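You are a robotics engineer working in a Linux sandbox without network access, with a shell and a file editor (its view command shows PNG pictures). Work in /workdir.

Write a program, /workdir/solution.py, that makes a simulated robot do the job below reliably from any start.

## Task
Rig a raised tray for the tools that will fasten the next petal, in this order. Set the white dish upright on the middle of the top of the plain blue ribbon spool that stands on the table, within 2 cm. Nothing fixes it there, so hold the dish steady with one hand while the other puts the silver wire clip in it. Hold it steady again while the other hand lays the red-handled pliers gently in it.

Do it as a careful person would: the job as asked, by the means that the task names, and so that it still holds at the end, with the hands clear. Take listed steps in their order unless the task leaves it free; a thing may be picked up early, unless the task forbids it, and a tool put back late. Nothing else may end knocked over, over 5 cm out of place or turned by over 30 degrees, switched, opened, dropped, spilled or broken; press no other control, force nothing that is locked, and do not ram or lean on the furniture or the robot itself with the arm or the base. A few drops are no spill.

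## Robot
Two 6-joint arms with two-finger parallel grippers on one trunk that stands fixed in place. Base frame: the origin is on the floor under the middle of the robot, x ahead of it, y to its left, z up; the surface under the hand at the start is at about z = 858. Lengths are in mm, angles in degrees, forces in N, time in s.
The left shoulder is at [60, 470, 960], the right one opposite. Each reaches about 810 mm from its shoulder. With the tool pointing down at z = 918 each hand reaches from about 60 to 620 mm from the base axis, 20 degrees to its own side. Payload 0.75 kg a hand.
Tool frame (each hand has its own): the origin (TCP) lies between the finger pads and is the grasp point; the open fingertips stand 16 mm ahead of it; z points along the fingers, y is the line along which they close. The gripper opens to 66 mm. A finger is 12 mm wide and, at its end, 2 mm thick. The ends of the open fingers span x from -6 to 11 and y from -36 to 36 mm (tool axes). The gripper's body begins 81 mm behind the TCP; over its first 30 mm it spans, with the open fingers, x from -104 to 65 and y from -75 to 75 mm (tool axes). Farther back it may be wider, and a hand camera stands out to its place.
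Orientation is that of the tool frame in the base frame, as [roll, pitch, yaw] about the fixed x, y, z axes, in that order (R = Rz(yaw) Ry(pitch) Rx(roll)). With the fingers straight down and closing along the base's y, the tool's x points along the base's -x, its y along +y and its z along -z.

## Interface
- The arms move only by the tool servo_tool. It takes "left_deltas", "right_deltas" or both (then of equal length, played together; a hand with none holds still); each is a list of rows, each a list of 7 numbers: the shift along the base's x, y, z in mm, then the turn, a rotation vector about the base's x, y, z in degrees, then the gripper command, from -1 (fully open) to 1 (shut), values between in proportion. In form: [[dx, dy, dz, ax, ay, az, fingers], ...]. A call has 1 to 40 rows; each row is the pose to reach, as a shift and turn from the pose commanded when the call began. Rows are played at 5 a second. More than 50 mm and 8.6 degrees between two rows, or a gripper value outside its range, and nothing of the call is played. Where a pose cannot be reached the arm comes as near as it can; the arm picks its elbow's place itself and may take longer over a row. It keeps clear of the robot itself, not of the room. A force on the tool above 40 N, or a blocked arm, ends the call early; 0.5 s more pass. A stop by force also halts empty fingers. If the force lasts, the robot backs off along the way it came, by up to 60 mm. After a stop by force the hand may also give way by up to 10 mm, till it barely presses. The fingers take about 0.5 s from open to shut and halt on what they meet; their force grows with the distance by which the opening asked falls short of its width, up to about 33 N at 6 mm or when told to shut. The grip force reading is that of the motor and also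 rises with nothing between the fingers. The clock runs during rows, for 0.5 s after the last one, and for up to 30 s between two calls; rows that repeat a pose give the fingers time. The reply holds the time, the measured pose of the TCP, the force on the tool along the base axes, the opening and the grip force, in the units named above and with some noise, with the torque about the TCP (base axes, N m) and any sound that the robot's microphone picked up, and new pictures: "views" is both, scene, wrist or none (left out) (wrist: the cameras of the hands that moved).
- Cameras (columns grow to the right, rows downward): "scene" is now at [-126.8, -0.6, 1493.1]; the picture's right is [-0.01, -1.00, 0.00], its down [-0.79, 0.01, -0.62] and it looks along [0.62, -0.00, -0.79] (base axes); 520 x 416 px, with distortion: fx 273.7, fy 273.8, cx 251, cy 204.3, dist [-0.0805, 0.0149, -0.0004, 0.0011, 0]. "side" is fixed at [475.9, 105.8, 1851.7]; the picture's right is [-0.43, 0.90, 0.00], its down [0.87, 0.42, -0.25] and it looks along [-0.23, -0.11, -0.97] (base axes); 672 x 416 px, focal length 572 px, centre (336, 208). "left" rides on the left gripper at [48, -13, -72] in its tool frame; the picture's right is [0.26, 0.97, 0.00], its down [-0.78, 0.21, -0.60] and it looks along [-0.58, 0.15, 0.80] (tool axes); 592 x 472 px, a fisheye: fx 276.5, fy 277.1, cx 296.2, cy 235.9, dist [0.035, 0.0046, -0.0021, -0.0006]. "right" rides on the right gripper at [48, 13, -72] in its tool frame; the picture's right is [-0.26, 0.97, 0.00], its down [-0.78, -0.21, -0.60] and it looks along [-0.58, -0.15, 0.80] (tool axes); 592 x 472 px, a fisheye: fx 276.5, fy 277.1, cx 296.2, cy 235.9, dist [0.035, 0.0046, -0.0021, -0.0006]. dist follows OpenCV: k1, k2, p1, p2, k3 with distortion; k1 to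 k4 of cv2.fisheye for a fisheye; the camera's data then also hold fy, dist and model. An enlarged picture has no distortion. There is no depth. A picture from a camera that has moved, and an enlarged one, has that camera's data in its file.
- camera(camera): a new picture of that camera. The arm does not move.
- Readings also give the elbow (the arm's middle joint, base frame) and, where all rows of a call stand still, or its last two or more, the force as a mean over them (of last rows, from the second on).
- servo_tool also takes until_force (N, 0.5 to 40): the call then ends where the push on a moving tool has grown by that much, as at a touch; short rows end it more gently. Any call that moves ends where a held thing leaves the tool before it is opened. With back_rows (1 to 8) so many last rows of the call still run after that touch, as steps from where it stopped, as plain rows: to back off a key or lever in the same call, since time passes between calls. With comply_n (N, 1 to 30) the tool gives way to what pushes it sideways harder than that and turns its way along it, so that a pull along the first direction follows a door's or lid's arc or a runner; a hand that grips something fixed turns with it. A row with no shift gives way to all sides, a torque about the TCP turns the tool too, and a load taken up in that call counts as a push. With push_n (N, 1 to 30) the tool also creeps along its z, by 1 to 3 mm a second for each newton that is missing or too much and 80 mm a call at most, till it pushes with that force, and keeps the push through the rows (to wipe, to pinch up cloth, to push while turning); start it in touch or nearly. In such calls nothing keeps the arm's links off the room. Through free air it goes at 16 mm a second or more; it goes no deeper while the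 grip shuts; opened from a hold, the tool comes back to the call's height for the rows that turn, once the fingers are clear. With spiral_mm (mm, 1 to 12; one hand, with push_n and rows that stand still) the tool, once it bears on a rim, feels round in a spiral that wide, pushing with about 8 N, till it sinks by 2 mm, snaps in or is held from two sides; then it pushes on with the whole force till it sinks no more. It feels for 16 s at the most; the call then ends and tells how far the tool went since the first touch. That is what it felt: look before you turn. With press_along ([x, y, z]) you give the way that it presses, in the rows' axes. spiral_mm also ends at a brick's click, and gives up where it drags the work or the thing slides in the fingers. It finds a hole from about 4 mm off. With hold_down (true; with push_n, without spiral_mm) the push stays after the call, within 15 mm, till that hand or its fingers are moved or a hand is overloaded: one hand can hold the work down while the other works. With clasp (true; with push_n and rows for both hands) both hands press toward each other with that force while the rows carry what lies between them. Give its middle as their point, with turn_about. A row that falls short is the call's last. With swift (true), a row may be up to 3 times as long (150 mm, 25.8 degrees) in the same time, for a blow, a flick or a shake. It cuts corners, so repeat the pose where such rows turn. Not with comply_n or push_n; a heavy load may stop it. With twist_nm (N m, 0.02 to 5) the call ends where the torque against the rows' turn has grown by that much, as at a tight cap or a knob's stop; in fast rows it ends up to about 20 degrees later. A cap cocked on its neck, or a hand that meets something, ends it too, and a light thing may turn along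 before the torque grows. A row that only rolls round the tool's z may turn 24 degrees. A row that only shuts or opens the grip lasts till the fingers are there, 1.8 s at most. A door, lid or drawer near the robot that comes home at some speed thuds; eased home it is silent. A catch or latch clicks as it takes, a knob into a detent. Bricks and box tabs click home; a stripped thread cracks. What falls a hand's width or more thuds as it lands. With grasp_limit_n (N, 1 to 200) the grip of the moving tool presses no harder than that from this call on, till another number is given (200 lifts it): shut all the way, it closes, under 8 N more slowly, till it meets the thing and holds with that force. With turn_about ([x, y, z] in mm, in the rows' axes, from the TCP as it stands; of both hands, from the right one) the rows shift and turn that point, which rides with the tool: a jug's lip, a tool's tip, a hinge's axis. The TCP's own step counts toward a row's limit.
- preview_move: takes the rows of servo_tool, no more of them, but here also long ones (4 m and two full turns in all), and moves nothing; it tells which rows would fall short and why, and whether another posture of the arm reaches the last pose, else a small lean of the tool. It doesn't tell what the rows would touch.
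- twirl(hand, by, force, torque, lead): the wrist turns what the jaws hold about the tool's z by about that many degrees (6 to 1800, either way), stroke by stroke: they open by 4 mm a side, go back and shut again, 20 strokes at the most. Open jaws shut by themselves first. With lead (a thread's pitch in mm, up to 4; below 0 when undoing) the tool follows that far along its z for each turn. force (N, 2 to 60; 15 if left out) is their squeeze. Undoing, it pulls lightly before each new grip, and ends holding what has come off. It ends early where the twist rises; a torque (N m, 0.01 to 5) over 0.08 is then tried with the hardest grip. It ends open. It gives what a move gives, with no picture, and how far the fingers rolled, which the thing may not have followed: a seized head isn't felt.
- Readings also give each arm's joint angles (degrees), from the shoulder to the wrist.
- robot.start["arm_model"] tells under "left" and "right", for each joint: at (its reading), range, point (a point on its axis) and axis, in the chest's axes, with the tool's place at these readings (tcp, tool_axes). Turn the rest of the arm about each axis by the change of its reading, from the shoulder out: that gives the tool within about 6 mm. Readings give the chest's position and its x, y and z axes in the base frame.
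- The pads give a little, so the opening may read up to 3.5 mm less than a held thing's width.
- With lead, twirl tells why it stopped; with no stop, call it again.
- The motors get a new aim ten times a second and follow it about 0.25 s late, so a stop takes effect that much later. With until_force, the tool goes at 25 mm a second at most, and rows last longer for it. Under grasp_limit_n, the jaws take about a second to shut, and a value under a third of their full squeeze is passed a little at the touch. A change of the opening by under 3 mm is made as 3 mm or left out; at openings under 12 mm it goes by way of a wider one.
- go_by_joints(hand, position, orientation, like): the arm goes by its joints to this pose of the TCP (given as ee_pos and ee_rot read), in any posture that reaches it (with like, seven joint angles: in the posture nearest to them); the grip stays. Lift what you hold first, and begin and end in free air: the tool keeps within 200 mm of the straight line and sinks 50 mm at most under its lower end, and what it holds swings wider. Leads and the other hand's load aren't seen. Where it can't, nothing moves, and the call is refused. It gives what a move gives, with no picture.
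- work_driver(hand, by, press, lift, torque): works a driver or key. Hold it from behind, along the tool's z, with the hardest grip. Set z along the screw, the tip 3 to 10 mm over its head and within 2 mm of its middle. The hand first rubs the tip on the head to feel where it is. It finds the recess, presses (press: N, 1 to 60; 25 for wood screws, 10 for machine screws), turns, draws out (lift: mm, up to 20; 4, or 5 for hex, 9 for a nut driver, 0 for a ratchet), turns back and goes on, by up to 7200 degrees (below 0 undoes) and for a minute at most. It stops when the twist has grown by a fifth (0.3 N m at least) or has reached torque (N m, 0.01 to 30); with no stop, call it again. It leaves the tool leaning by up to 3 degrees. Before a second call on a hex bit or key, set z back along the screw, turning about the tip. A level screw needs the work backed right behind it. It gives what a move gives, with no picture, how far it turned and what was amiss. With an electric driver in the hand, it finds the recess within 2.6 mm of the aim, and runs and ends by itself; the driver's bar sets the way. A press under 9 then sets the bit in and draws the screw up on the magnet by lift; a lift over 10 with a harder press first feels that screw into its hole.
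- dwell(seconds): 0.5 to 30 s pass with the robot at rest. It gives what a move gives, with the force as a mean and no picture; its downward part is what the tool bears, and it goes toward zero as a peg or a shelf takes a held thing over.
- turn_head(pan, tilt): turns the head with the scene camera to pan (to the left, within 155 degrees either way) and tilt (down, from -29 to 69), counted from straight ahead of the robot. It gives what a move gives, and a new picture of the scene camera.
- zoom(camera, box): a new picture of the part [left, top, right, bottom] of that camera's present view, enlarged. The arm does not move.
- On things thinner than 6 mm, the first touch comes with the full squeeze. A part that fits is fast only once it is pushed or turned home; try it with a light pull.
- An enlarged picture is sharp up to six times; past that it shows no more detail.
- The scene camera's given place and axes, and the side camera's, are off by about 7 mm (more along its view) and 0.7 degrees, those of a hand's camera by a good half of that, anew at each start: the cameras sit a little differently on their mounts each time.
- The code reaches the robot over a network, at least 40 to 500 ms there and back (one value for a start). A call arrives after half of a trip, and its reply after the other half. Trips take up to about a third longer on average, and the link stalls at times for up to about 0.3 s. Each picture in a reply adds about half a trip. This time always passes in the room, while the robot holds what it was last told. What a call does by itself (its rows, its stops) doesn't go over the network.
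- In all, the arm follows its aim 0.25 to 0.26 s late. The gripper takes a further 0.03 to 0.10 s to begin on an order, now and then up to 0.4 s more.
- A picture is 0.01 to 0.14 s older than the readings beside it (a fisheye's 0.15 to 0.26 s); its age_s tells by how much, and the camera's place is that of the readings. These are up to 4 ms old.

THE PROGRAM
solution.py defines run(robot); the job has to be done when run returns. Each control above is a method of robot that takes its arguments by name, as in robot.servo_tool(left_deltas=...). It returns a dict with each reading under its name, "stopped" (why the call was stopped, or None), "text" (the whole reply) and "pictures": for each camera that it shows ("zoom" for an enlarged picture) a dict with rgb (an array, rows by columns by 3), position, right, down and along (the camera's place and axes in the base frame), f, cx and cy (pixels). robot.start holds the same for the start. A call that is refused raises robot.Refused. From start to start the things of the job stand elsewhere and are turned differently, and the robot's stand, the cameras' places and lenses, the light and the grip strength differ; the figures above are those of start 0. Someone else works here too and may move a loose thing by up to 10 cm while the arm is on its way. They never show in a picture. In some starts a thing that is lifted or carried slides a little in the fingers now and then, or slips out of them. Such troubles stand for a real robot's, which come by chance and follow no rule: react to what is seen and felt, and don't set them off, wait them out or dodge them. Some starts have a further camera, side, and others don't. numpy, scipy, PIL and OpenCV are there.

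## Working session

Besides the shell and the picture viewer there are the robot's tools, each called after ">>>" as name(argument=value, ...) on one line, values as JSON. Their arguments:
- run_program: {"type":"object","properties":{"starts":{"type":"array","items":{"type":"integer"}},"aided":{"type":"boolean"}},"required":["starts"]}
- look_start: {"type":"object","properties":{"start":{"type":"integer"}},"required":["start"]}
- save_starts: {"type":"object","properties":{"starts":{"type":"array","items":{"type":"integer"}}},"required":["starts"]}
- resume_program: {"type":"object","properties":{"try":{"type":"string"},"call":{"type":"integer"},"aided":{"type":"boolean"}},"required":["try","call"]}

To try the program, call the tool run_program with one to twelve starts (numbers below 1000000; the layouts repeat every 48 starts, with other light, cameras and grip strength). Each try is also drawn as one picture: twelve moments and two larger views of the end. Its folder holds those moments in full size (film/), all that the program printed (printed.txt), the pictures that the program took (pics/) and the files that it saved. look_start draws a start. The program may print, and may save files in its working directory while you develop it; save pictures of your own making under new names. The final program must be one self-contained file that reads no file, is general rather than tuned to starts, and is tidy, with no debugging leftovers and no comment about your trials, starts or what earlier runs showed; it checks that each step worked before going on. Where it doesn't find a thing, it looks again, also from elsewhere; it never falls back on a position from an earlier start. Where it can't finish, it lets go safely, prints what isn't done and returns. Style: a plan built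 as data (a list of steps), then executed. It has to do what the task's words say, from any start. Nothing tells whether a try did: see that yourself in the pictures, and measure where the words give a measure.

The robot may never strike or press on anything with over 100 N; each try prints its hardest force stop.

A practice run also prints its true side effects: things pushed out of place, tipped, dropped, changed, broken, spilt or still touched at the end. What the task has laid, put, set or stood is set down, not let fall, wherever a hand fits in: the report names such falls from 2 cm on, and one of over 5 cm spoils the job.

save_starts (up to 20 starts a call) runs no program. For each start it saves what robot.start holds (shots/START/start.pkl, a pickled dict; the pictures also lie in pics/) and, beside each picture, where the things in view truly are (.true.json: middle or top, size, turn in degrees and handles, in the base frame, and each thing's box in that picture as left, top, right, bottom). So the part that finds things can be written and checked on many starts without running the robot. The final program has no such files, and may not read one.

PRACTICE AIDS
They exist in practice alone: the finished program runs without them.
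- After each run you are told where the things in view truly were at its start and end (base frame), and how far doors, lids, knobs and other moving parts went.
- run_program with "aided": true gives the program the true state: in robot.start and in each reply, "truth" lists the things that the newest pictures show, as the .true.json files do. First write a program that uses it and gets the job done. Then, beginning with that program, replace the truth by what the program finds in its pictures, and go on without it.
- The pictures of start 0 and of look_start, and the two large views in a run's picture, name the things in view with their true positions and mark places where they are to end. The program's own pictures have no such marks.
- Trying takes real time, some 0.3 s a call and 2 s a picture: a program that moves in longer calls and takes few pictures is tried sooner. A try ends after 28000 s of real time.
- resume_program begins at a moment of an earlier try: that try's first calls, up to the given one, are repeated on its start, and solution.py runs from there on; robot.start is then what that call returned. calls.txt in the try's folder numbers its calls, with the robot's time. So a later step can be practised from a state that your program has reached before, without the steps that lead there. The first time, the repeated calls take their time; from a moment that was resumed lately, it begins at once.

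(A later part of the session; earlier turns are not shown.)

>>> run_program(starts=[43,21,29,40,45,31,3,1], aided=true)

```text
start 43: the program ran to its end; ended at 760 s after 271 calls; force stops 0; side effects: none; picture: runs/017_start43/film.png
truly, at the start (base frame, mm): sprinkle dish middle [374.0, -284.0, 875.0], turned 147.0 degrees; spare plain ribbon spool middle [390.0, -98.0, 892.0], turned -87.0 degrees; wire clip middle [382.0, 5.0, 863.0], turned -173.0 degrees; needle nose pliers middle [366.0, 165.0, 864.0], turned -91.0 degrees; wire clip jaw middle [377.0, 12.0, 863.0], turned to -0.0 degrees (shut 0.0, open 30.0); pliers handle middle [326.0, 174.0, 864.0], turned to -0.0 degrees (shut 0.0, open 17.0)
truly, at the end (base frame, mm): sprinkle dish middle [387.0, -93.0, 943.0], turned 158.0 degrees; spare plain ribbon spool middle [390.0, -98.0, 892.0], turned -88.0 degrees; wire clip middle [385.0, -91.0, 935.0], turned -71.0 degrees; needle nose pliers middle [366.0, -83.0, 958.0], turned 3.0 degrees; pliers handle middle [361.0, -123.0, 964.0], turned to -0.0 degrees (shut 0.0, open 17.0); blue tub lid middle [600.0, 575.0, 916.0], turned -82.0 degrees; wire clip jaw middle [386.0, -95.0, 943.0], turned to -0.0 degrees (shut 0.0, open 30.0); snowflake sprinkles tub middle [600.0, 575.0, 888.0], turned -82.0 degrees; right mouse button middle [644.0, 333.0, 884.0], slid to -0.0 (shut 0.0, open 1.0); left mouse button middle [647.0, 305.0, 884.0], slid to -0.0 (shut 0.0, open 1.0)
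truly, parts that move: wire clip jaw turns from 0 (shut) to 30 (open) degrees: -0 at the start, -0 to -0 on the way, -0 at the end; pliers handle turns from 0 (shut) to 17 (open) degrees: -0 at the start, -0 to -0 on the way, -0 at the end; right mouse button slides from 0 (shut) to 1 (open) mm: -0 at the start, -0 to -0 on the way, -0 at the end; left mouse button slides from 0 (shut) to 1 (open) mm: -0 at the start, -0 to -0 on the way, -0 at the end; scroll wheel turns from 0 (shut) to 360 (open) degrees: 0 at the start, 0 to 0 on the way, 0 at the end
Trouble: the right arm was stopped in row 1 (left hand): the held thing left the tool; the commanded pose is now the measured one.
Trouble: the left hand does not see the clip at the expected place.
Trouble: the left hand does not see the clip at the expected place.
Done: the dish stands on the spool with the clip and the pliers in it.

start 21: the program ran to its end; ended at 434 s after 158 calls; force stops 0; side effects: none; picture: runs/017_start21/film.png
truly, at the start (base frame, mm): sprinkle dish middle [379.0, -201.0, 875.0], turned 0.0 degrees; spare plain ribbon spool middle [470.0, 52.0, 892.0], turned -39.0 degrees; wire clip middle [336.0, 123.0, 863.0], turned -46.0 degrees; needle nose pliers middle [390.0, 209.0, 864.0], turned -5.0 degrees; pliers handle middle [378.0, 170.0, 864.0], turned to -0.0 degrees (shut 0.0, open 17.0); wire clip jaw middle [333.0, 115.0, 863.0], turned to -0.0 degrees (shut 0.0, open 30.0); left mouse button middle [697.0, 355.0, 884.0], slid to -0.0 (shut 0.0, open 1.0); scroll wheel middle [691.0, 368.0, 881.0], turned to 0.0 degrees (shut 0.0, open 360.0); right mouse button middle [694.0, 383.0, 884.0], slid to -0.0 (shut 0.0, open 1.0); computer mouse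 middle [724.0, 372.0, 878.0], turned -84.0 degrees
truly, at the end (base frame, mm): sprinkle dish middle [470.0, 55.0, 943.0], turned -29.0 degrees; spare plain ribbon spool middle [470.0, 52.0, 892.0], turned -39.0 degrees; wire clip middle [473.0, 55.0, 938.0], turned -94.0 degrees; needle nose pliers middle [492.0, 62.0, 959.0], turned -130.0 degrees; pliers handle middle [466.0, 93.0, 963.0], turned to -0.0 degrees (shut 0.0, open 17.0); wire clip jaw middle [465.0, 52.0, 938.0], turned to -0.0 degrees (shut 0.0, open 30.0)
truly, parts that move: pliers handle turns from 0 (shut) to 17 (open) degrees: -0 at the start, -0 to 0.8 on the way, -0 at the end; wire clip jaw turns from 0 (shut) to 30 (open) degrees: -0 at the start, -0 to -0 on the way, -0 at the end; left mouse button slides from 0 (shut) to 1 (open) mm: -0 at the start, -0 to -0 on the way, -0 at the end; scroll wheel turns from 0 (shut) to 360 (open) degrees: 0 at the start, 0 to 0 on the way, 0 at the end; right mouse button slides from 0 (shut) to 1 (open) mm: -0 at the start, -0 to -0 on the way, -0 at the end
Done: the dish stands on the spool with the clip and the pliers in it.

start 29: the program ran to its end; ended at 436 s after 167 calls; force stops 0; side effects: none; picture: runs/017_start29/film.png
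truly, at the start (base frame, mm): sprinkle dish middle [473.0, -199.0, 875.0], turned -171.0 degrees; spare plain ribbon spool middle [490.0, -20.0, 893.0], turned -90.0 degrees; wire clip middle [410.0, 20.0, 863.0], turned -116.0 degrees; needle nose pliers middle [386.0, 241.0, 864.0], turned -54.0 degrees; pliers handle middle [348.0, 224.0, 864.0], turned to -0.0 degrees (shut 0.0, open 17.0); wire clip jaw middle [402.0, 21.0, 863.0], turned to -0.0 degrees (shut 0.0, open 30.0); left mouse button middle [697.0, 355.0, 884.0], slid to -0.0 (shut 0.0, open 1.0); scroll wheel middle [691.0, 368.0, 881.0], turned to 0.0 degrees (shut 0.0, open 360.0); right mouse button middle [694.0, 383.0, 884.0], slid to -0.0 (shut 0.0, open 1.0); computer mouse middle [724.0, 372.0, 878.0], turned -84.0 degrees
truly, at the end (base frame, mm): sprinkle dish middle [494.0, -16.0, 944.0], turned -172.0 degrees; spare plain ribbon spool middle [490.0, -19.0, 893.0], turned -90.0 degrees; wire clip middle [497.0, -15.0, 940.0], turned -88.0 degrees; needle nose pliers middle [470.0, -12.0, 958.0], turned 2.0 degrees; pliers handle middle [465.0, -52.0, 965.0], turned to -0.0 degrees (shut 0.0, open 17.0)
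truly, parts that move: pliers handle turns from 0 (shut) to 17 (open) degrees: -0 at the start, -0 to -0 on the way, -0 at the end; wire clip jaw turns from 0 (shut) to 30 (open) degrees: -0 at the start, -0 to -0 on the way, -0 at the end; left mouse button slides from 0 (shut) to 1 (open) mm: -0 at the start, -0 to -0 on the way, -0 at the end; scroll wheel turns from 0 (shut) to 360 (open) degrees: 0 at the start, 0 to 0 on the way, 0 at the end; right mouse button slides from 0 (shut) to 1 (open) mm: -0 at the start, -0 to -0 on the way, -0 at the end
Done: the dish stands on the spool with the clip and the pliers in it.

start 40: the program ran to its end; ended at 529 s after 198 calls; force stops 0; side effects: none; picture: runs/017_start40/film.png
truly, at the start (base frame, mm): sprinkle dish middle [388.0, -332.0, 875.0], turned 54.0 degrees; spare plain ribbon spool middle [475.0, -88.0, 892.0], turned -55.0 degrees; wire clip middle [340.0, 126.0, 863.0], turned 164.0 degrees; needle nose pliers middle [412.0, 219.0, 864.0], turned 69.0 degrees; wire clip jaw middle [339.0, 135.0, 863.0], turned to -0.0 degrees (shut 0.0, open 30.0); pliers handle middle [446.0, 196.0, 864.0], turned to -0.0 degrees (shut 0.0, open 17.0); left mouse button middle [697.0, 305.0, 884.0], slid to -0.0 (shut 0.0, open 1.0); right mouse button middle [694.0, 333.0, 884.0], slid to -0.0 (shut 0.0, open 1.0)
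truly, at the end (base frame, mm): sprinkle dish middle [473.0, -90.0, 943.0], turned 61.0 degrees; spare plain ribbon spool middle [475.0, -88.0, 892.0], turned -55.0 degrees; wire clip middle [476.0, -92.0, 938.0], turned -78.0 degrees; needle nose pliers middle [464.0, -77.0, 964.0], turned -8.0 degrees; pliers handle middle [449.0, -115.0, 965.0], turned to -0.0 degrees (shut 0.0, open 17.0); wire clip jaw middle [469.0, -97.0, 938.0], turned to -0.0 degrees (shut 0.0, open 30.0)
truly, parts that move: wire clip jaw turns from 0 (shut) to 30 (open) degrees: -0 at the start, -0 to 2.5 on the way, -0 at the end; pliers handle turns from 0 (shut) to 17 (open) degrees: -0 at the start, -0 to -0 on the way, -0 at the end; left mouse button slides from 0 (shut) to 1 (open) mm: -0 at the start, -0 to -0 on the way, -0 at the end; right mouse button slides from 0 (shut) to 1 (open) mm: -0 at the start, -0 to -0 on the way, -0 at the end; scroll wheel turns from 0 (shut) to 360 (open) degrees: 0 at the start, 0 to 0 on the way, 0 at the end
Trouble: the dish is not where it was.
Done: the dish stands on the spool with the clip and the pliers in it.

start 45: the program ran to its end; ended at 320 s after 155 calls; force stops 0; side effects: none; picture: runs/017_start45/film.png
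truly, at the start (base frame, mm): sprinkle dish middle [402.0, -280.0, 875.0], turned -142.0 degrees; spare plain ribbon spool middle [450.0, -118.0, 892.0], turned -97.0 degrees; wire clip middle [326.0, 8.0, 863.0], turned -178.0 degrees; needle nose pliers middle [427.0, 275.0, 864.0], turned 2.0 degrees; wire clip jaw middle [322.0, 16.0, 863.0], turned to -0.0 degrees (shut 0.0, open 30.0); pliers handle middle [420.0, 234.0, 864.0], turned to -0.0 degrees (shut 0.0, open 17.0)
truly, at the end (base frame, mm): sprinkle dish middle [402.0, -280.0, 875.0], turned -142.0 degrees; spare plain ribbon spool middle [450.0, -118.0, 892.0], turned -97.0 degrees; wire clip middle [326.0, 8.0, 863.0], turned -178.0 degrees; needle nose pliers middle [427.0, 275.0, 864.0], turned 2.0 degrees; pliers handle middle [420.0, 234.0, 864.0], turned to -0.0 degrees (shut 0.0, open 17.0)
truly, parts that move: wire clip jaw turns from 0 (shut) to 30 (open) degrees: -0 at the start, -0 to -0 on the way, -0 at the end; pliers handle turns from 0 (shut) to 17 (open) degrees: -0 at the start, -0 to -0 on the way, -0 at the end
Trouble: the left hand does not see the spool.
Trouble: the left hand does not see the spool.
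Trouble: the left hand does not see the spool.
Trouble: the left hand does not see the spool.
Trouble: the left hand does not see the spool.
Trouble: the left hand does not see the spool.
Trouble: the left hand does not see the spool.
Trouble: the left hand does not see the spool.
Trouble: the left hand does not see the spool.
Trouble: the left hand does not see the spool.
Trouble: the left hand does not see the spool.
Trouble: the left hand does not see the spool.
Trouble: the left hand does not see the spool.
Trouble: the left hand does not see the spool.
Not done: the dish stands on the spool.
Not done: the dish is on the spool's middle.
Not done: the clip is in the dish.
Not done: the pliers lie in the dish.

start 31: the program ran to its end; ended at 393 s after 152 calls; force stops 0; side effects: none; picture: runs/017_start31/film.png
truly, at the start (base frame, mm): sprinkle dish middle [369.0, -350.0, 875.0], turned 61.0 degrees; spare plain ribbon spool middle [487.0, -23.0, 892.0], turned 98.0 degrees; wire clip middle [378.0, -51.0, 863.0], turned -31.0 degrees; needle nose pliers middle [472.0, 179.0, 864.0], turned -141.0 degrees; pliers handle middle [453.0, 216.0, 864.0], turned to -0.0 degrees (shut 0.0, open 17.0); wire clip jaw middle [377.0, -60.0, 863.0], turned to -0.0 degrees (shut 0.0, open 30.0); left mouse button middle [697.0, 305.0, 884.0], slid to -0.0 (shut 0.0, open 1.0); scroll wheel middle [691.0, 318.0, 881.0], turned to 0.0 degrees (shut 0.0, open 360.0)
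truly, at the end (base frame, mm): sprinkle dish middle [490.0, -29.0, 943.0], turned 62.0 degrees; spare plain ribbon spool middle [487.0, -23.0, 892.0], turned 97.0 degrees; wire clip middle [486.0, -29.0, 938.0], turned 67.0 degrees; needle nose pliers middle [510.0, -18.0, 959.0], turned -126.0 degrees; blue tub lid middle [650.0, 575.0, 916.0], turned -82.0 degrees; snowflake sprinkles tub middle [650.0, 575.0, 888.0], turned -82.0 degrees
truly, parts that move: pliers handle turns from 0 (shut) to 17 (open) degrees: -0 at the start, -0 to -0 on the way, -0 at the end; wire clip jaw turns from 0 (shut) to 30 (open) degrees: -0 at the start, -0 to -0 on the way, -0 at the end; left mouse button slides from 0 (shut) to 1 (open) mm: -0 at the start, -0 to -0 on the way, -0 at the end; scroll wheel turns from 0 (shut) to 360 (open) degrees: 0 at the start, 0 to 0 on the way, 0 at the end; right mouse button slides from 0 (shut) to 1 (open) mm: -0 at the start, -0 to -0 on the way, -0 at the end
Done: the dish stands on the spool with the clip and the pliers in it.

start 3: the program ran to its end; ended at 985 s after 388 calls; force stops 0; side effects: none; picture: runs/017_start3/film.png
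truly, at the start (base frame, mm): sprinkle dish middle [313.0, -196.0, 875.0], turned 81.0 degrees; spare plain ribbon spool middle [417.0, 137.0, 892.0], turned -7.0 degrees; wire clip middle [270.0, 36.0, 863.0], turned 143.0 degrees; needle nose pliers middle [362.0, 305.0, 864.0], turned 79.0 degrees; wire clip jaw middle [272.0, 45.0, 863.0], turned to -0.0 degrees (shut 0.0, open 30.0); pliers handle middle [400.0, 288.0, 864.0], turned to -0.0 degrees (shut 0.0, open 17.0); left mouse button middle [647.0, 405.0, 884.0], slid to -0.0 (shut 0.0, open 1.0); scroll wheel middle [641.0, 418.0, 881.0], turned to 0.0 degrees (shut 0.0, open 360.0); right mouse button middle [644.0, 433.0, 884.0], slid to -0.0 (shut 0.0, open 1.0); computer mouse middle [674.0, 422.0, 878.0], turned -84.0 degrees
truly, at the end (base frame, mm): sprinkle dish middle [418.0, 145.0, 943.0], turned 107.0 degrees; spare plain ribbon spool middle [417.0, 137.0, 892.0], turned -7.0 degrees; wire clip middle [416.0, 151.0, 938.0], turned 85.0 degrees; needle nose pliers middle [425.0, 166.0, 959.0], turned -80.0 degrees; pliers handle middle [384.0, 167.0, 964.0], turned to -0.0 degrees (shut 0.0, open 17.0); wire clip jaw middle [424.0, 154.0, 938.0], turned to -0.0 degrees (shut 0.0, open 30.0); red hat mesh square middle [630.0, -544.0, 885.0], its own corners [[497.0, -505.0, 921.0], [501.0, -586.0, 936.0], [763.0, -578.0, 939.0], [759.0, -491.0, 922.0]], 54% lying open; scroll wheel middle [641.0, 418.0, 881.0], turned to 0.0 degrees (shut 0.0, open 360.0); right mouse button middle [644.0, 433.0, 884.0], slid to -0.0 (shut 0.0, open 1.0); left mouse button middle [647.0, 405.0, 884.0], slid to -0.0 (shut 0.0, open 1.0); blue tub lid middle [600.0, 675.0, 916.0], turned -82.0 degrees
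truly, parts that move: wire clip jaw turns from 0 (shut) to 30 (open) degrees: -0 at the start, -0 to 4 on the way, -0 at the end; pliers handle turns from 0 (shut) to 17 (open) degrees: -0 at the start, -0 to -0 on the way, -0 at the end; left mouse button slides from 0 (shut) to 1 (open) mm: -0 at the start, -0 to -0 on the way, -0 at the end; scroll wheel turns from 0 (shut) to 360 (open) degrees: 0 at the start, 0 to 0 on the way, 0 at the end; right mouse button slides from 0 (shut) to 1 (open) mm: -0 at the start, -0 to -0 on the way, -0 at the end
Trouble: the spool is not under the dish.
Trouble: the spool is not under the dish.
Trouble: the spool is not under the dish.
Trouble: the spool is not under the dish.
Done: the dish stands on the spool with the clip and the pliers in it.

start 1: the program ran to its end; ended at 412 s after 160 calls; force stops 0; side effects: none; picture: runs/017_start1/film.png
truly, at the start (base frame, mm): sprinkle dish middle [419.0, -184.0, 875.0], turned 90.0 degrees; spare plain ribbon spool middle [487.0, 12.0, 892.0], turned -41.0 degrees; wire clip middle [291.0, 11.0, 863.0], turned 26.0 degrees; needle nose pliers middle [461.0, 215.0, 864.0], turned -121.0 degrees; wire clip jaw middle [298.0, 5.0, 864.0], turned to -0.0 degrees (shut 0.0, open 30.0); pliers handle middle [431.0, 243.0, 864.0], turned to -0.0 degrees (shut 0.0, open 17.0)
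truly, at the end (base frame, mm): sprinkle dish middle [482.0, 13.0, 943.0], turned 71.0 degrees; spare plain ribbon spool middle [487.0, 12.0, 892.0], turned -41.0 degrees; wire clip middle [476.0, 11.0, 938.0], turned 78.0 degrees; needle nose pliers middle [476.0, 36.0, 959.0], turned -42.0 degrees
truly, parts that move: wire clip jaw turns from 0 (shut) to 30 (open) degrees: -0 at the start, -0 to -0 on the way, -0 at the end; pliers handle turns from 0 (shut) to 17 (open) degrees: -0 at the start, -0 to -0 on the way, -0 at the end; left mouse button slides from 0 (shut) to 1 (open) mm: -0 at the start, -0 to -0 on the way, -0 at the end; right mouse button slides from 0 (shut) to 1 (open) mm: -0 at the start, -0 to -0 on the way, -0 at the end; scroll wheel turns from 0 (shut) to 360 (open) degrees: 0 at the start, 0 to 0 on the way, 0 at the end
Done: the dish stands on the spool with the clip and the pliers in it.
```

```bash
cd /workdir && python3 rep.py 017 | cut -c1-400; awk '$1<=20' runs/017_start45/dev.txt | grep -v "match\|TRUE" | cut -c1-200; cat show.py
```

```text
017_start1 410 s [6: off 208.2 true 207] take_dish w2.3 [49: off 6.0 true 5] take_tool clip w9.2 w5.5 [107: off 6.2 true 5] take_tool pliers w12.4 w2.1 [158: off 6.6 true 5] 
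   160 PRINT Done: the dish stands on the spool with the clip and the pliers in it.
017_start21 431 s [6: off 270.1 true 269] take_dish w3.4 [48: off 2.3 true 3] take_tool clip w9.5 w3.0 [103: off 5.3 true 5] take_tool pliers w15.6 w2.7 [156: off 3.1 true 3] 
   158 PRINT Done: the dish stands on the spool with the clip and the pliers in it.
017_start29 433 s [6: off 179.8 true 180] take_dish w2.4 [51: off 3.7 true 4] take_tool clip w8.4 w4.8 [107: off 5.9 true 7] take_tool pliers w12.5 w2.9 [165: off 4.4 true 5] 
   167 PRINT Done: the dish stands on the spool with the clip and the pliers in it.
017_start3 983 s [6: off 349.6 true 349] take_dish w3.7 follow_spool_under:None@35 follow_spool_under:None@44 follow_spool_under:None@53 
   57 PRINT Trouble: the spool is not under the dish.
   put_down right follow_dish:None@73 [73: off 348.8 true 348] take_dish w4.1 follow_spool_under:None@89 follow_spool_under:None@98 follow_spool_under:None@107 
   111 PRINT Trouble: the spool is not under the dish.
   put_down right follow_dish:None@127 [127: off 350.9 true 350] take_dish w4.1 follow_spool_under:None@144 follow_spool_under:None@153 follow_spool_under:None@162 
   166 PRINT Trouble: the spool is not under the dish.
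   put_down right follow_dish:None@182 [183: off 349.1 true 348] take_dish w3.7 follow_spool_under:None@199 follow_spool_under:None@208 follow_spool_under:None@217 
   221 PRINT Trouble: the spool is not under the dish.
   put_down right follow_dish:None@237 [237: off 347.2 true 347] take_dish w2.6 [273: off 5.0 true 6] take_tool clip w9.6 w4.1 [331: off 9.7 true 10] take_tool pliers w11.5 w4.1 [386: off 8.0 true 8] 
   388 PRINT Done: the dish stands on the spool with the clip and the pliers in it.
017_start31 390 s [6: off 348.3 true 348] take_dish w3.6 [48: off 2.0 true 3] take_tool clip w8.6 w3.4 [102: off 2.5 true 4] take_tool pliers w15.8 w2.5 [150: off 5.6 true 7] 
   152 PRINT Done: the dish stands on the spool with the clip and the pliers in it.
017_start40 526 s [6: off 259.5 true 259] take_dish follow_dish:None@21 
   21 PRINT Trouble: the dish is not where it was.
   follow_dish:None@27 [27: off 214.3 true 213] take_dish w3.5 follow_dish:None@42 follow_dish:None@44 [56: off 1.4 true 1] take_tool clip w9.5 put_down left [87: off 1.3 true 1] take_tool clip w9.0 w2.5 [144: off 0.7 true 1] take_tool pliers w13.8 w4.0 [196: off 3.7 true 3] 
   198 PRINT Done: the dish stands on the spool with the clip and the pliers in it.
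017_start43 757 s [6: off 186.1 true 187] take_dish w2.9 [49: off 4.7 true 4] take_tool clip w10.1 
   69 STOPPED stopped in row 1 (left hand): the held thing left the tool; the commanded pose is now the measured one
   
   69 PRINT Trouble: the right arm was stopped in row 1 (left hand): the held thing left the tool; the commanded pos
   [77: off 4.7 true 4] take_tool clip 
   84 PRINT Trouble: the left hand does not see the clip at the expected place.
   [91: off 4.7 true 4] take_tool clip 
   104 PRINT Trouble: the left hand does not see the clip at the expected place.
   [114: off 4.7 true 4] take_tool clip w8.5 put_down left [144: off 4.8 true 4] take_tool clip w8.8 w7.5 [213: off 7.8 true 7] take_tool pliers w11.4 w3.6 [269: off 7.0 true 6] 
   271 PRINT Done: the dish stands on the spool with the clip and the pliers in it.
017_start45 318 s [6: off 168.8 true 169] 
   10 PRINT Trouble: the left hand does not see the spool.
   follow_dish:None@16 [17: off 169.1 true 169] 
   21 PRINT Trouble: the left hand does not see the spool.
   follow_dish:None@27 [27: off 169.1 true 169] 
   31 PRINT Trouble: the left hand does not see the spool.
   follow_dish:None@37 [38: off 169.1 true 169] 
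   42 PRINT Trouble: the left hand does not see the spool.
   follow_dish:None@48 [49: off 169.1 true 169] 
   53 PRINT Trouble: the left hand does not see the spool.
   follow_dish:None@59 [59: off 169.1 true 169] 
   63 PRINT Trouble: the left hand does not see the spool.
   follow_dish:None@69 [69: off 169.1 true 169] 
   73 PRINT Trouble: the left hand does not see the spool.
   follow_dish:None@79 [80: off 169.1 true 169] 
   84 PRINT Trouble: the left hand does not see the spool.
   follow_dish:None@90 [91: off 169.1 true 169] 
   95 PRINT Trouble: the left hand does not see the spool.
   follow_dish:None@101 [101: off 169.0 true 169] 
   105 PRINT Trouble: the left hand does not see the spool.
   follow_dish:None@111 follow_spool_under:None@112 [112: off 169.1 true 169] 
   116 PRINT Trouble: the left hand does not see the spool.
   follow_dish:None@122 [122: off 169.1 true 169] 
   126 PRINT Trouble: the left hand does not see the spool.
   follow_dish:None@132 [133: off 169.1 true 169] 
   137 PRINT Trouble: the left hand does not see the spool.
   follow_dish:None@143 follow_spool_under:None@144 [144: off 169.1 true 169] 
   148 PRINT Trouble: the left hand does not see the spool.
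   follow_dish:None@154 [155: off 169.1 true 169] 
   155 PRINT Not done: the dish stands on the spool.
   
   155 PRINT Not done: the dish is on the spool's middle.
   
   155 PRINT Not done: the clip is in the dish.
   
   155 PRINT Not done: the pliers lie in the dish.
  0     0 > survey
  1     4     move right by 244/0 to [ 270. -430. 1088.] err [-2.  -0.7 -1.2] 0.7 ease 51 slack 217 w 66.1
  2     9     move left by 342/1 to [ 270.  430. 1088.] err [-0.6  3.1 -3.4] 0.8 ease 51 slack 219 w 66.1
  6    10       outline (<[ 451.  -125.1  866.2] y0 t0.2>, 0.91)
  6    10     find_bare_spool = <[ 451.  -125.1  866.2] y0 t0.2> 
  6    10       outline (<[ 407.1 -287.5  860.2] y0 t0.3>, 1.00)
  6    10       outline (<[ 397.8 -282.5  868.7] y0 t4.6>, 0.71)
  6    10       outline (<[ 367.3 -279.7  873.5] y0 t9.2>, 0.26)
  6    10       outline (<[ 570.2 -400.9  856.1] y-0 t3.6>, 0.37)
  6    10     find_dish = <[ 407.1 -287.5  860.2] y0 t0.3> 
  6    10   spool <[ 458.5 -126.7  858. ] y0 t0.0> dish <[ 407.1 -287.5  858. ] y0 t0.0> off 168.8 head [ 7.5 -1.6 -8.2]
  6    10 > gauge_hands
  7    20     move left by 535/69 to [ 462.6  -60.8 1016.7] err [-0.2 -2.   1.4] 1.9 ease 17 slack 27 w 66.1
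  8    20     look left <[ 462.4  -62.8 1018.1] y123 t139.9> w 66.1
  9    22     move left by 79/2 to [ 396.1 -105.2 1016.7] err [ 1.1 -0.1 -6.2] 0.4 ease 17 slack 35 w 66.1
 10    22     look left <[ 397.2 -105.3 1010.5] y124 t138.4> w 66.1
 10    22     finger_offset = [ 0.5  0.8 -5.7] 
 10    22     find_bare_spool = None 
 10    22       outline (<[ 452.9 -113.4  855. ] y-0 t2.1>, 0.82)
 10    22       outline (<[ 447.  -104.2  862.9] y-1 t14.1>, 0.26)
 10    22     find_bare_spool = <[ 452.9 -113.4  855. ] y-0 t2.1> 
 10    22 PRINT Trouble: the left hand does not see the spool.
 10    22 > let_go_safely
 10    22 > survey
 11    30     move left by 556/69 to [ 270.  430. 1088.] err [-2.6  0.5  4.2] 2.0 ease 51 slack 216 w 66.1
 16    32       outline (<[ 462.3 -133.1  887.7] y-0 t3.0>, 0.56)
 16    32       outline (<[ 460.  -132.5  889.5] y-0 t2.6>, 0.52)
 16    32       outline (<[ 445.5 -116.7  906.8] y0 t3.4>, 0.45)
 16    32     follow_dish = None 
 16    32       outline (<[ 407.3 -287.7  860. ] y0 t0.4>, 1.00)
 16    32       outline (<[ 305.5 -224.   971.7] y-0 t7.9>, 0.47)
 16    32       outline (<[ 486.3 -126.6  879.1] y-0 t9.2>, 0.61)
 16    32       outline (<[ 339.5 -253.4  928.5] y-0 t8.1>, 0.55)
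 16    32     find_dish = <[ 339.5 -253.4  928.5] y-0 t8.1> 
 17    32       outline (<[ 359.6 -264.4  908.2] y-0 t4.6>, 0.55)
 17    32       outline (<[ 458.9 -126.7  857.6] y0 t0.1>, 0.91)
 17    32     find_bare_spool = <[ 458.9 -126.7  857.6] y0 t0.1> 
 17    32       outline (<[ 407.3 -287.7  860. ] y0 t0.4>, 1.00)
 17    32       outline (<[ 396.7 -281.9  869.8] y0 t4.6>, 0.73)
 17    32       outline (<[ 371.2 -284.1  867.2] y0 t8.3>, 0.25)
 17    32       outline (<[ 360.1 -247.9  888.9] y-0 t9.1>, 0.28)
 17    32     find_dish = <[ 407.3 -287.7  860. ] y0 t0.4> 
 17    32   spool <[ 458.9 -126.7  858. ] y0 t0.0> dish <[ 407.3 -287.7  858. ] y0 t0.0> off 169.1 head [ 7.5 -1.6 -8.2]
 17    32 > gauge_hands
 18    42     move left by 534/68 to [ 462.9  -60.8 1016.7] err [ 2.9 -0.6  1.4] 1.7 ease 17 slack 26 w 66.1
 19    42     look left <[ 465.8  -61.4 1018.1] y123 t139.7> w 66.1
 20    44     move left by 82/2 to [ 396.4 -105.2 1016.7] err [-0.4 -1.8 -4.5] 0.5 ease 17 slack 34 w 66.1
from dev import *
folder=sys.argv[1]; want=[int(a) for a in sys.argv[2:]]
ims=[]
for n,arm,v,hp,w in looks(folder):
    if n in want:
        im=u8(v.rgb,0.8).copy()
        cs,_=cv2.findContours(v.free,cv2.RETR_LIST,cv2.CHAIN_APPROX_NONE)
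        cv2.drawContours(im,cs,-1,(0,255,0),1)
        cv2.putText(im,f'{n} {arm} w{w}',(5,20),0,0.6,(255,255,0),2); ims.append(im)
mont(ims,3 if len(ims)>4 else 2,'v/a.png',1.0 if len(ims)>4 else 1.3)
```

```bash
cd /workdir && python3 show.py runs/017_start45 8 10 && cp v/a.png v/b.png && python3 show.py runs/017_start3 33 35 44 261 263 265; awk '$1>=30 && $1<=45' runs/017_start3/dev.txt | grep -v "match\|TRUE" | cut -c1-200;  awk '$1>=237 && $1<=266' runs/017_start3/dev.txt | grep -v "match\|TRUE\|outline" | cut -c1-200
```

```text
 30    67     look right <[ 268.5 -226.5  916.4] y140 t140.8> w 3.7
 30    67       outline (<[ 304.6 -190.9  885.1] y-0 t1.3>, 0.99)
 30    67     follow_dish = <[ 304.6 -190.9  885.1] y-0 t1.3> 
 30    67     inhand [216.0, 0.0, 35.0] centre [ 1.9 -1.9 -2.9] tilt [ 0.2 -1. ]
 30    67 > set_dish
 31    72     move right by 179/12 to [316.  -53.7 916.7] err [-0.3 -0.8 -4.2] 1.1 ease 26 slack 206 w 3.7
 32    75     move right by 73/1 to [316.  -53.7 985.3] err [0.7 2.6 1.7] 0.3 ease 44 slack 181 w 3.7
 33    79     move right by 176/12 to [363.3 118.3 984. ] err [-1.   2.  -1.1] 1.1 ease 24 slack 41 w 3.7
 34    81     move right by 4/1 to [363.3 118.3 979. ] err [ 0.3 -0.5 -5.2] 0.6 ease 25 slack 47 w 3.7
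 35    81     look right <[363.6 117.9 973.8] y116 t139.9> w 3.7
 35    81       outline (<[410.7 135.6 941.6] y-24 t0.6>, 0.86)
 35    81     follow_dish = <[410.7 135.6 941.6] y-24 t0.6> 
 35    81     inhand [216.0, 0.0, 35.0] centre [ 2.  -1.2 -3.7] tilt [ 0.1 -1.1]
 35    81       outline (<[411.8 148.7 847.1] y-0 t1.2>, 0.00)
 35    81       outline (<[411.2 149.1 844.3] y-0 t0.5>, 0.01)
 35    81       outline (<[411.4 149.6 841.8] y-0 t0.3>, 0.01)
 35    81     follow_spool_under = None 
 36    83     move right by 12/0 to [363.6 117.9 985.5] err [-0.1  0.  -0. ] 0.4 ease 23 slack 44 w 3.7
 37    92     move right by 357/24 to [ 268.1 -226.   985.9] err [-0.2 -1.7  9.9] 2.0 ease 83 slack 288 w 3.7
 38    94     move right by 82/2 to [ 268.1 -226.   914.4] err [-2.8  0.6 -1.8] 1.2 ease 62 slack 323 w 3.7
 39    94       outline (<[410.5 136.9 858.2] y0 t0.5>, 0.98)
 39    94     find_bare_spool = <[410.5 136.9 858.2] y0 t0.5> 
 40    99     move right by 180/12 to [314.4 -52.7 912.1] err [2.7 0.  0. ] 1.0 ease 27 slack 205 w 3.7
 41   102     move right by 75/1 to [314.4 -52.7 986.7] err [0.5 1.8 0.8] 0.3 ease 46 slack 179 w 3.7
 42   107     move right by 177/12 to [363.3 119.  984.6] err [-1.3  0.2 -1.5] 0.9 ease 24 slack 43 w 3.7
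 43   108     move right by 4/1 to [363.3 119.  979.6] err [-0.3  0.6 -1.2] 0.4 ease 25 slack 45 w 3.7
 44   108     look right <[363.  119.7 978.5] y116 t139.9> w 3.7
 44   108       outline (<[410.1 137.6 947.4] y-24 t0.2>, 0.95)
 44   108     follow_dish = <[410.1 137.6 947.4] y-24 t0.2> 
 44   108     inhand [216.0, 0.0, 35.0] centre [ 2.2 -1.6 -3. ] tilt [-0.1 -1.3]
 44   108       outline (<[409.7 144.7 851.3] y0 t0.1>, 0.00)
 44   108       outline (<[410.8 146.1 843.8] y-0 t0.3>, 0.01)
 44   108     follow_spool_under = None 
 45   110     move right by 6/0 to [363.  119.7 984.2] err [ 2.  -0.6  1.8] 0.2 ease 23 slack 42 w 3.7
237   572     follow_dish = None 
237   572     find_dish = None 
237   572     find_bare_spool = <[410.7 137.  858. ] y0 t0.5> 
237   572     find_dish = <[ 289.8 -188.5  861.4] y0 t0.5> 
237   572   spool <[410.7 137.  858. ] y0 t0.0> dish <[ 289.8 -188.5  858. ] y0 t0.0> off 347.2 head [-9.1 -2.3 10.8]
237   572 > gauge_hands
237   572 > take_dish
237   572     plan_dish = Move(-4.3 left z=[0.27, -0.39, -0.88] f1 goal=<[410.7 137.  926. ] y12 t0.0> [84.0, 0.0, 18.0]) 
237   572 > pinch_dish left (84.00, False, 18.00)
240   589     move left by 569/178 to [ 278.5 -118.7  949.6] err [2.  2.3 0.6] 2.4 ease 23 slack 35 w 30.0
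241   589     look left <[ 280.5 -116.4  950.1] y1 t154.2> w 30.0
241   589     follow_dish = <[ 301.  -188.2  859.3] y-0 t0.9> 
241   589     correct left seen-true [0.  0.  1.3] tilt 0.9 now [-6.6 -0.5  0.1] [ 0.  -0.6 -0.8]
242   592     move left by 33/3 to [ 292.7 -122.6  917.9] err [-1.   0.4 -2.7] 0.3 ease 22 slack 43 w 30.0
243   592     look left <[ 291.7 -122.1  915.2] y1 t151.8> w 30.0
243   592     follow_dish = <[ 301.  -188.6  857.4] y0 t0.4> 
243   592     correct left seen-true [ 0.   0.  -0.6] tilt 0.4 now [-6.7 -0.9  1. ] [ 0.4 -0.7 -0.8]
244   594     move left by 9/0 to [ 295.4 -126.8  909.1] err [ 0.5 -1.6  3.5] 0.1 ease 21 slack 38 w 30.0
245   595     move left by 4/0 to [ 295.4 -126.8  909.1] err [ 0.6  1.4 -6.6] 0.4 ease 21 slack 42 w 30.0
246   597     move left by 7/0 to [ 295.4 -126.8  909.1] err [ 1.1 -1.7  6.6] 0.4 ease 21 slack 38 w 30.0
247   600     move left by 29/0 to [ 301.8 -136.1  887.9] err [-1.3  0.7 -0.5] 0.2 ease 17 slack 35 w 30.0
249   604     shut left 2.6 moved [ 0.  -0.9  1. ] force [0.2, -5.3, 1.3]
250   606     move left by 26/0 to [ 300.3 -135.2  914.5] err [-1.2  0.9 -8.7] 0.9 ease 14 slack 31 w 2.6
251   606     look left <[ 299.1 -134.3  905.8] y0 t152.7> w 2.6
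251   606     follow_dish = <[ 302.7 -190.9  870.9] y-0 t1.9> 
251   606     inhand [84.0, 0.0, 18.0] centre [-3.1 -6.2 -4.4] tilt [0.9 1.4]
251   606 > set_dish
252   611     move left by 169/6 to [346.7  28.2 905.9] err [ 0.7 -2.   5.2] 0.7 ease 35 slack 148 w 2.6
253   613     move left by 78/1 to [346.7  28.2 989. ] err [-2.   0.   0.6] 0.4 ease 63 slack 120 w 2.6
254   618     move left by 170/6 to [394.1 190.8 988.5] err [ 0.7 -1.9  3.5] 0.8 ease 48 slack 201 w 2.6
255   619     move left by 9/1 to [394.1 190.8 983.5] err [ 2.1 -0.1 -0.7] 0.5 ease 47 slack 204 w 2.6
256   619     look left <[396.2 190.7 982.8] y13 t152.3> w 2.6
256   619     follow_dish = <[409.6 140.5 950.6] y12 t2.4> 
256   619     inhand [84.0, 0.0, 18.0] centre [-0.4 -2.6 -1.2] tilt [ 0.2 -0.9]
256   619     follow_spool_under = <[414.6 138.8 855.9] y0 t0.8> 
256   619     correct left seen-true [ 3.9  1.8 -2.1] tilt 0.0 now [-10.6  -2.7   3.1] [ 0.4 -0.7 -0.8]
257   622     move left by 18/2 to [398.  188.5 968.3] err [-2.3  1.9 -4.5] 0.5 ease 38 slack 214 w 2.6
258   624     move left by 5/0 to [398.  188.5 968.3] err [-0.4  0.7 -1.3] 0.6 ease 38 slack 211 w 2.6
259   624     look left <[397.6 189.2 966.9] y13 t151.4> w 2.6
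259   624     follow_dish = <[410.5 137.4 936.8] y12 t0.3> 
259   624     inhand [84.0, 0.0, 18.0] centre [-0.7 -3.  -1. ] tilt [-0.1 -0.9]
259   624     follow_spool_under = <[410.9 136.9 859.9] y-0 t0.5> 
259   624     correct left seen-true [ 0.2 -0.1  1.9] tilt 0.0 now [-10.8  -2.6   1.3] [ 0.4 -0.7 -0.8]
260   626     move left by 2/0 to [397.5 188.8 963. ] err [1.4 0.3 1.1] 0.2 ease 37 slack 211 w 2.6
263   633     feel left lim 22.0 drift [ 2.3 -0.3] 0.0/6 7.5/6 8.9/4 9.0/5
263   633     -> True
263   633 > release_dish
266   640     move left by 48/1 to [ 392.2  197.2 1000.9] err [ 2.9 -0.2  1.3] 0.4 ease 48 slack 203 w 28.5
266   640 > survey
```

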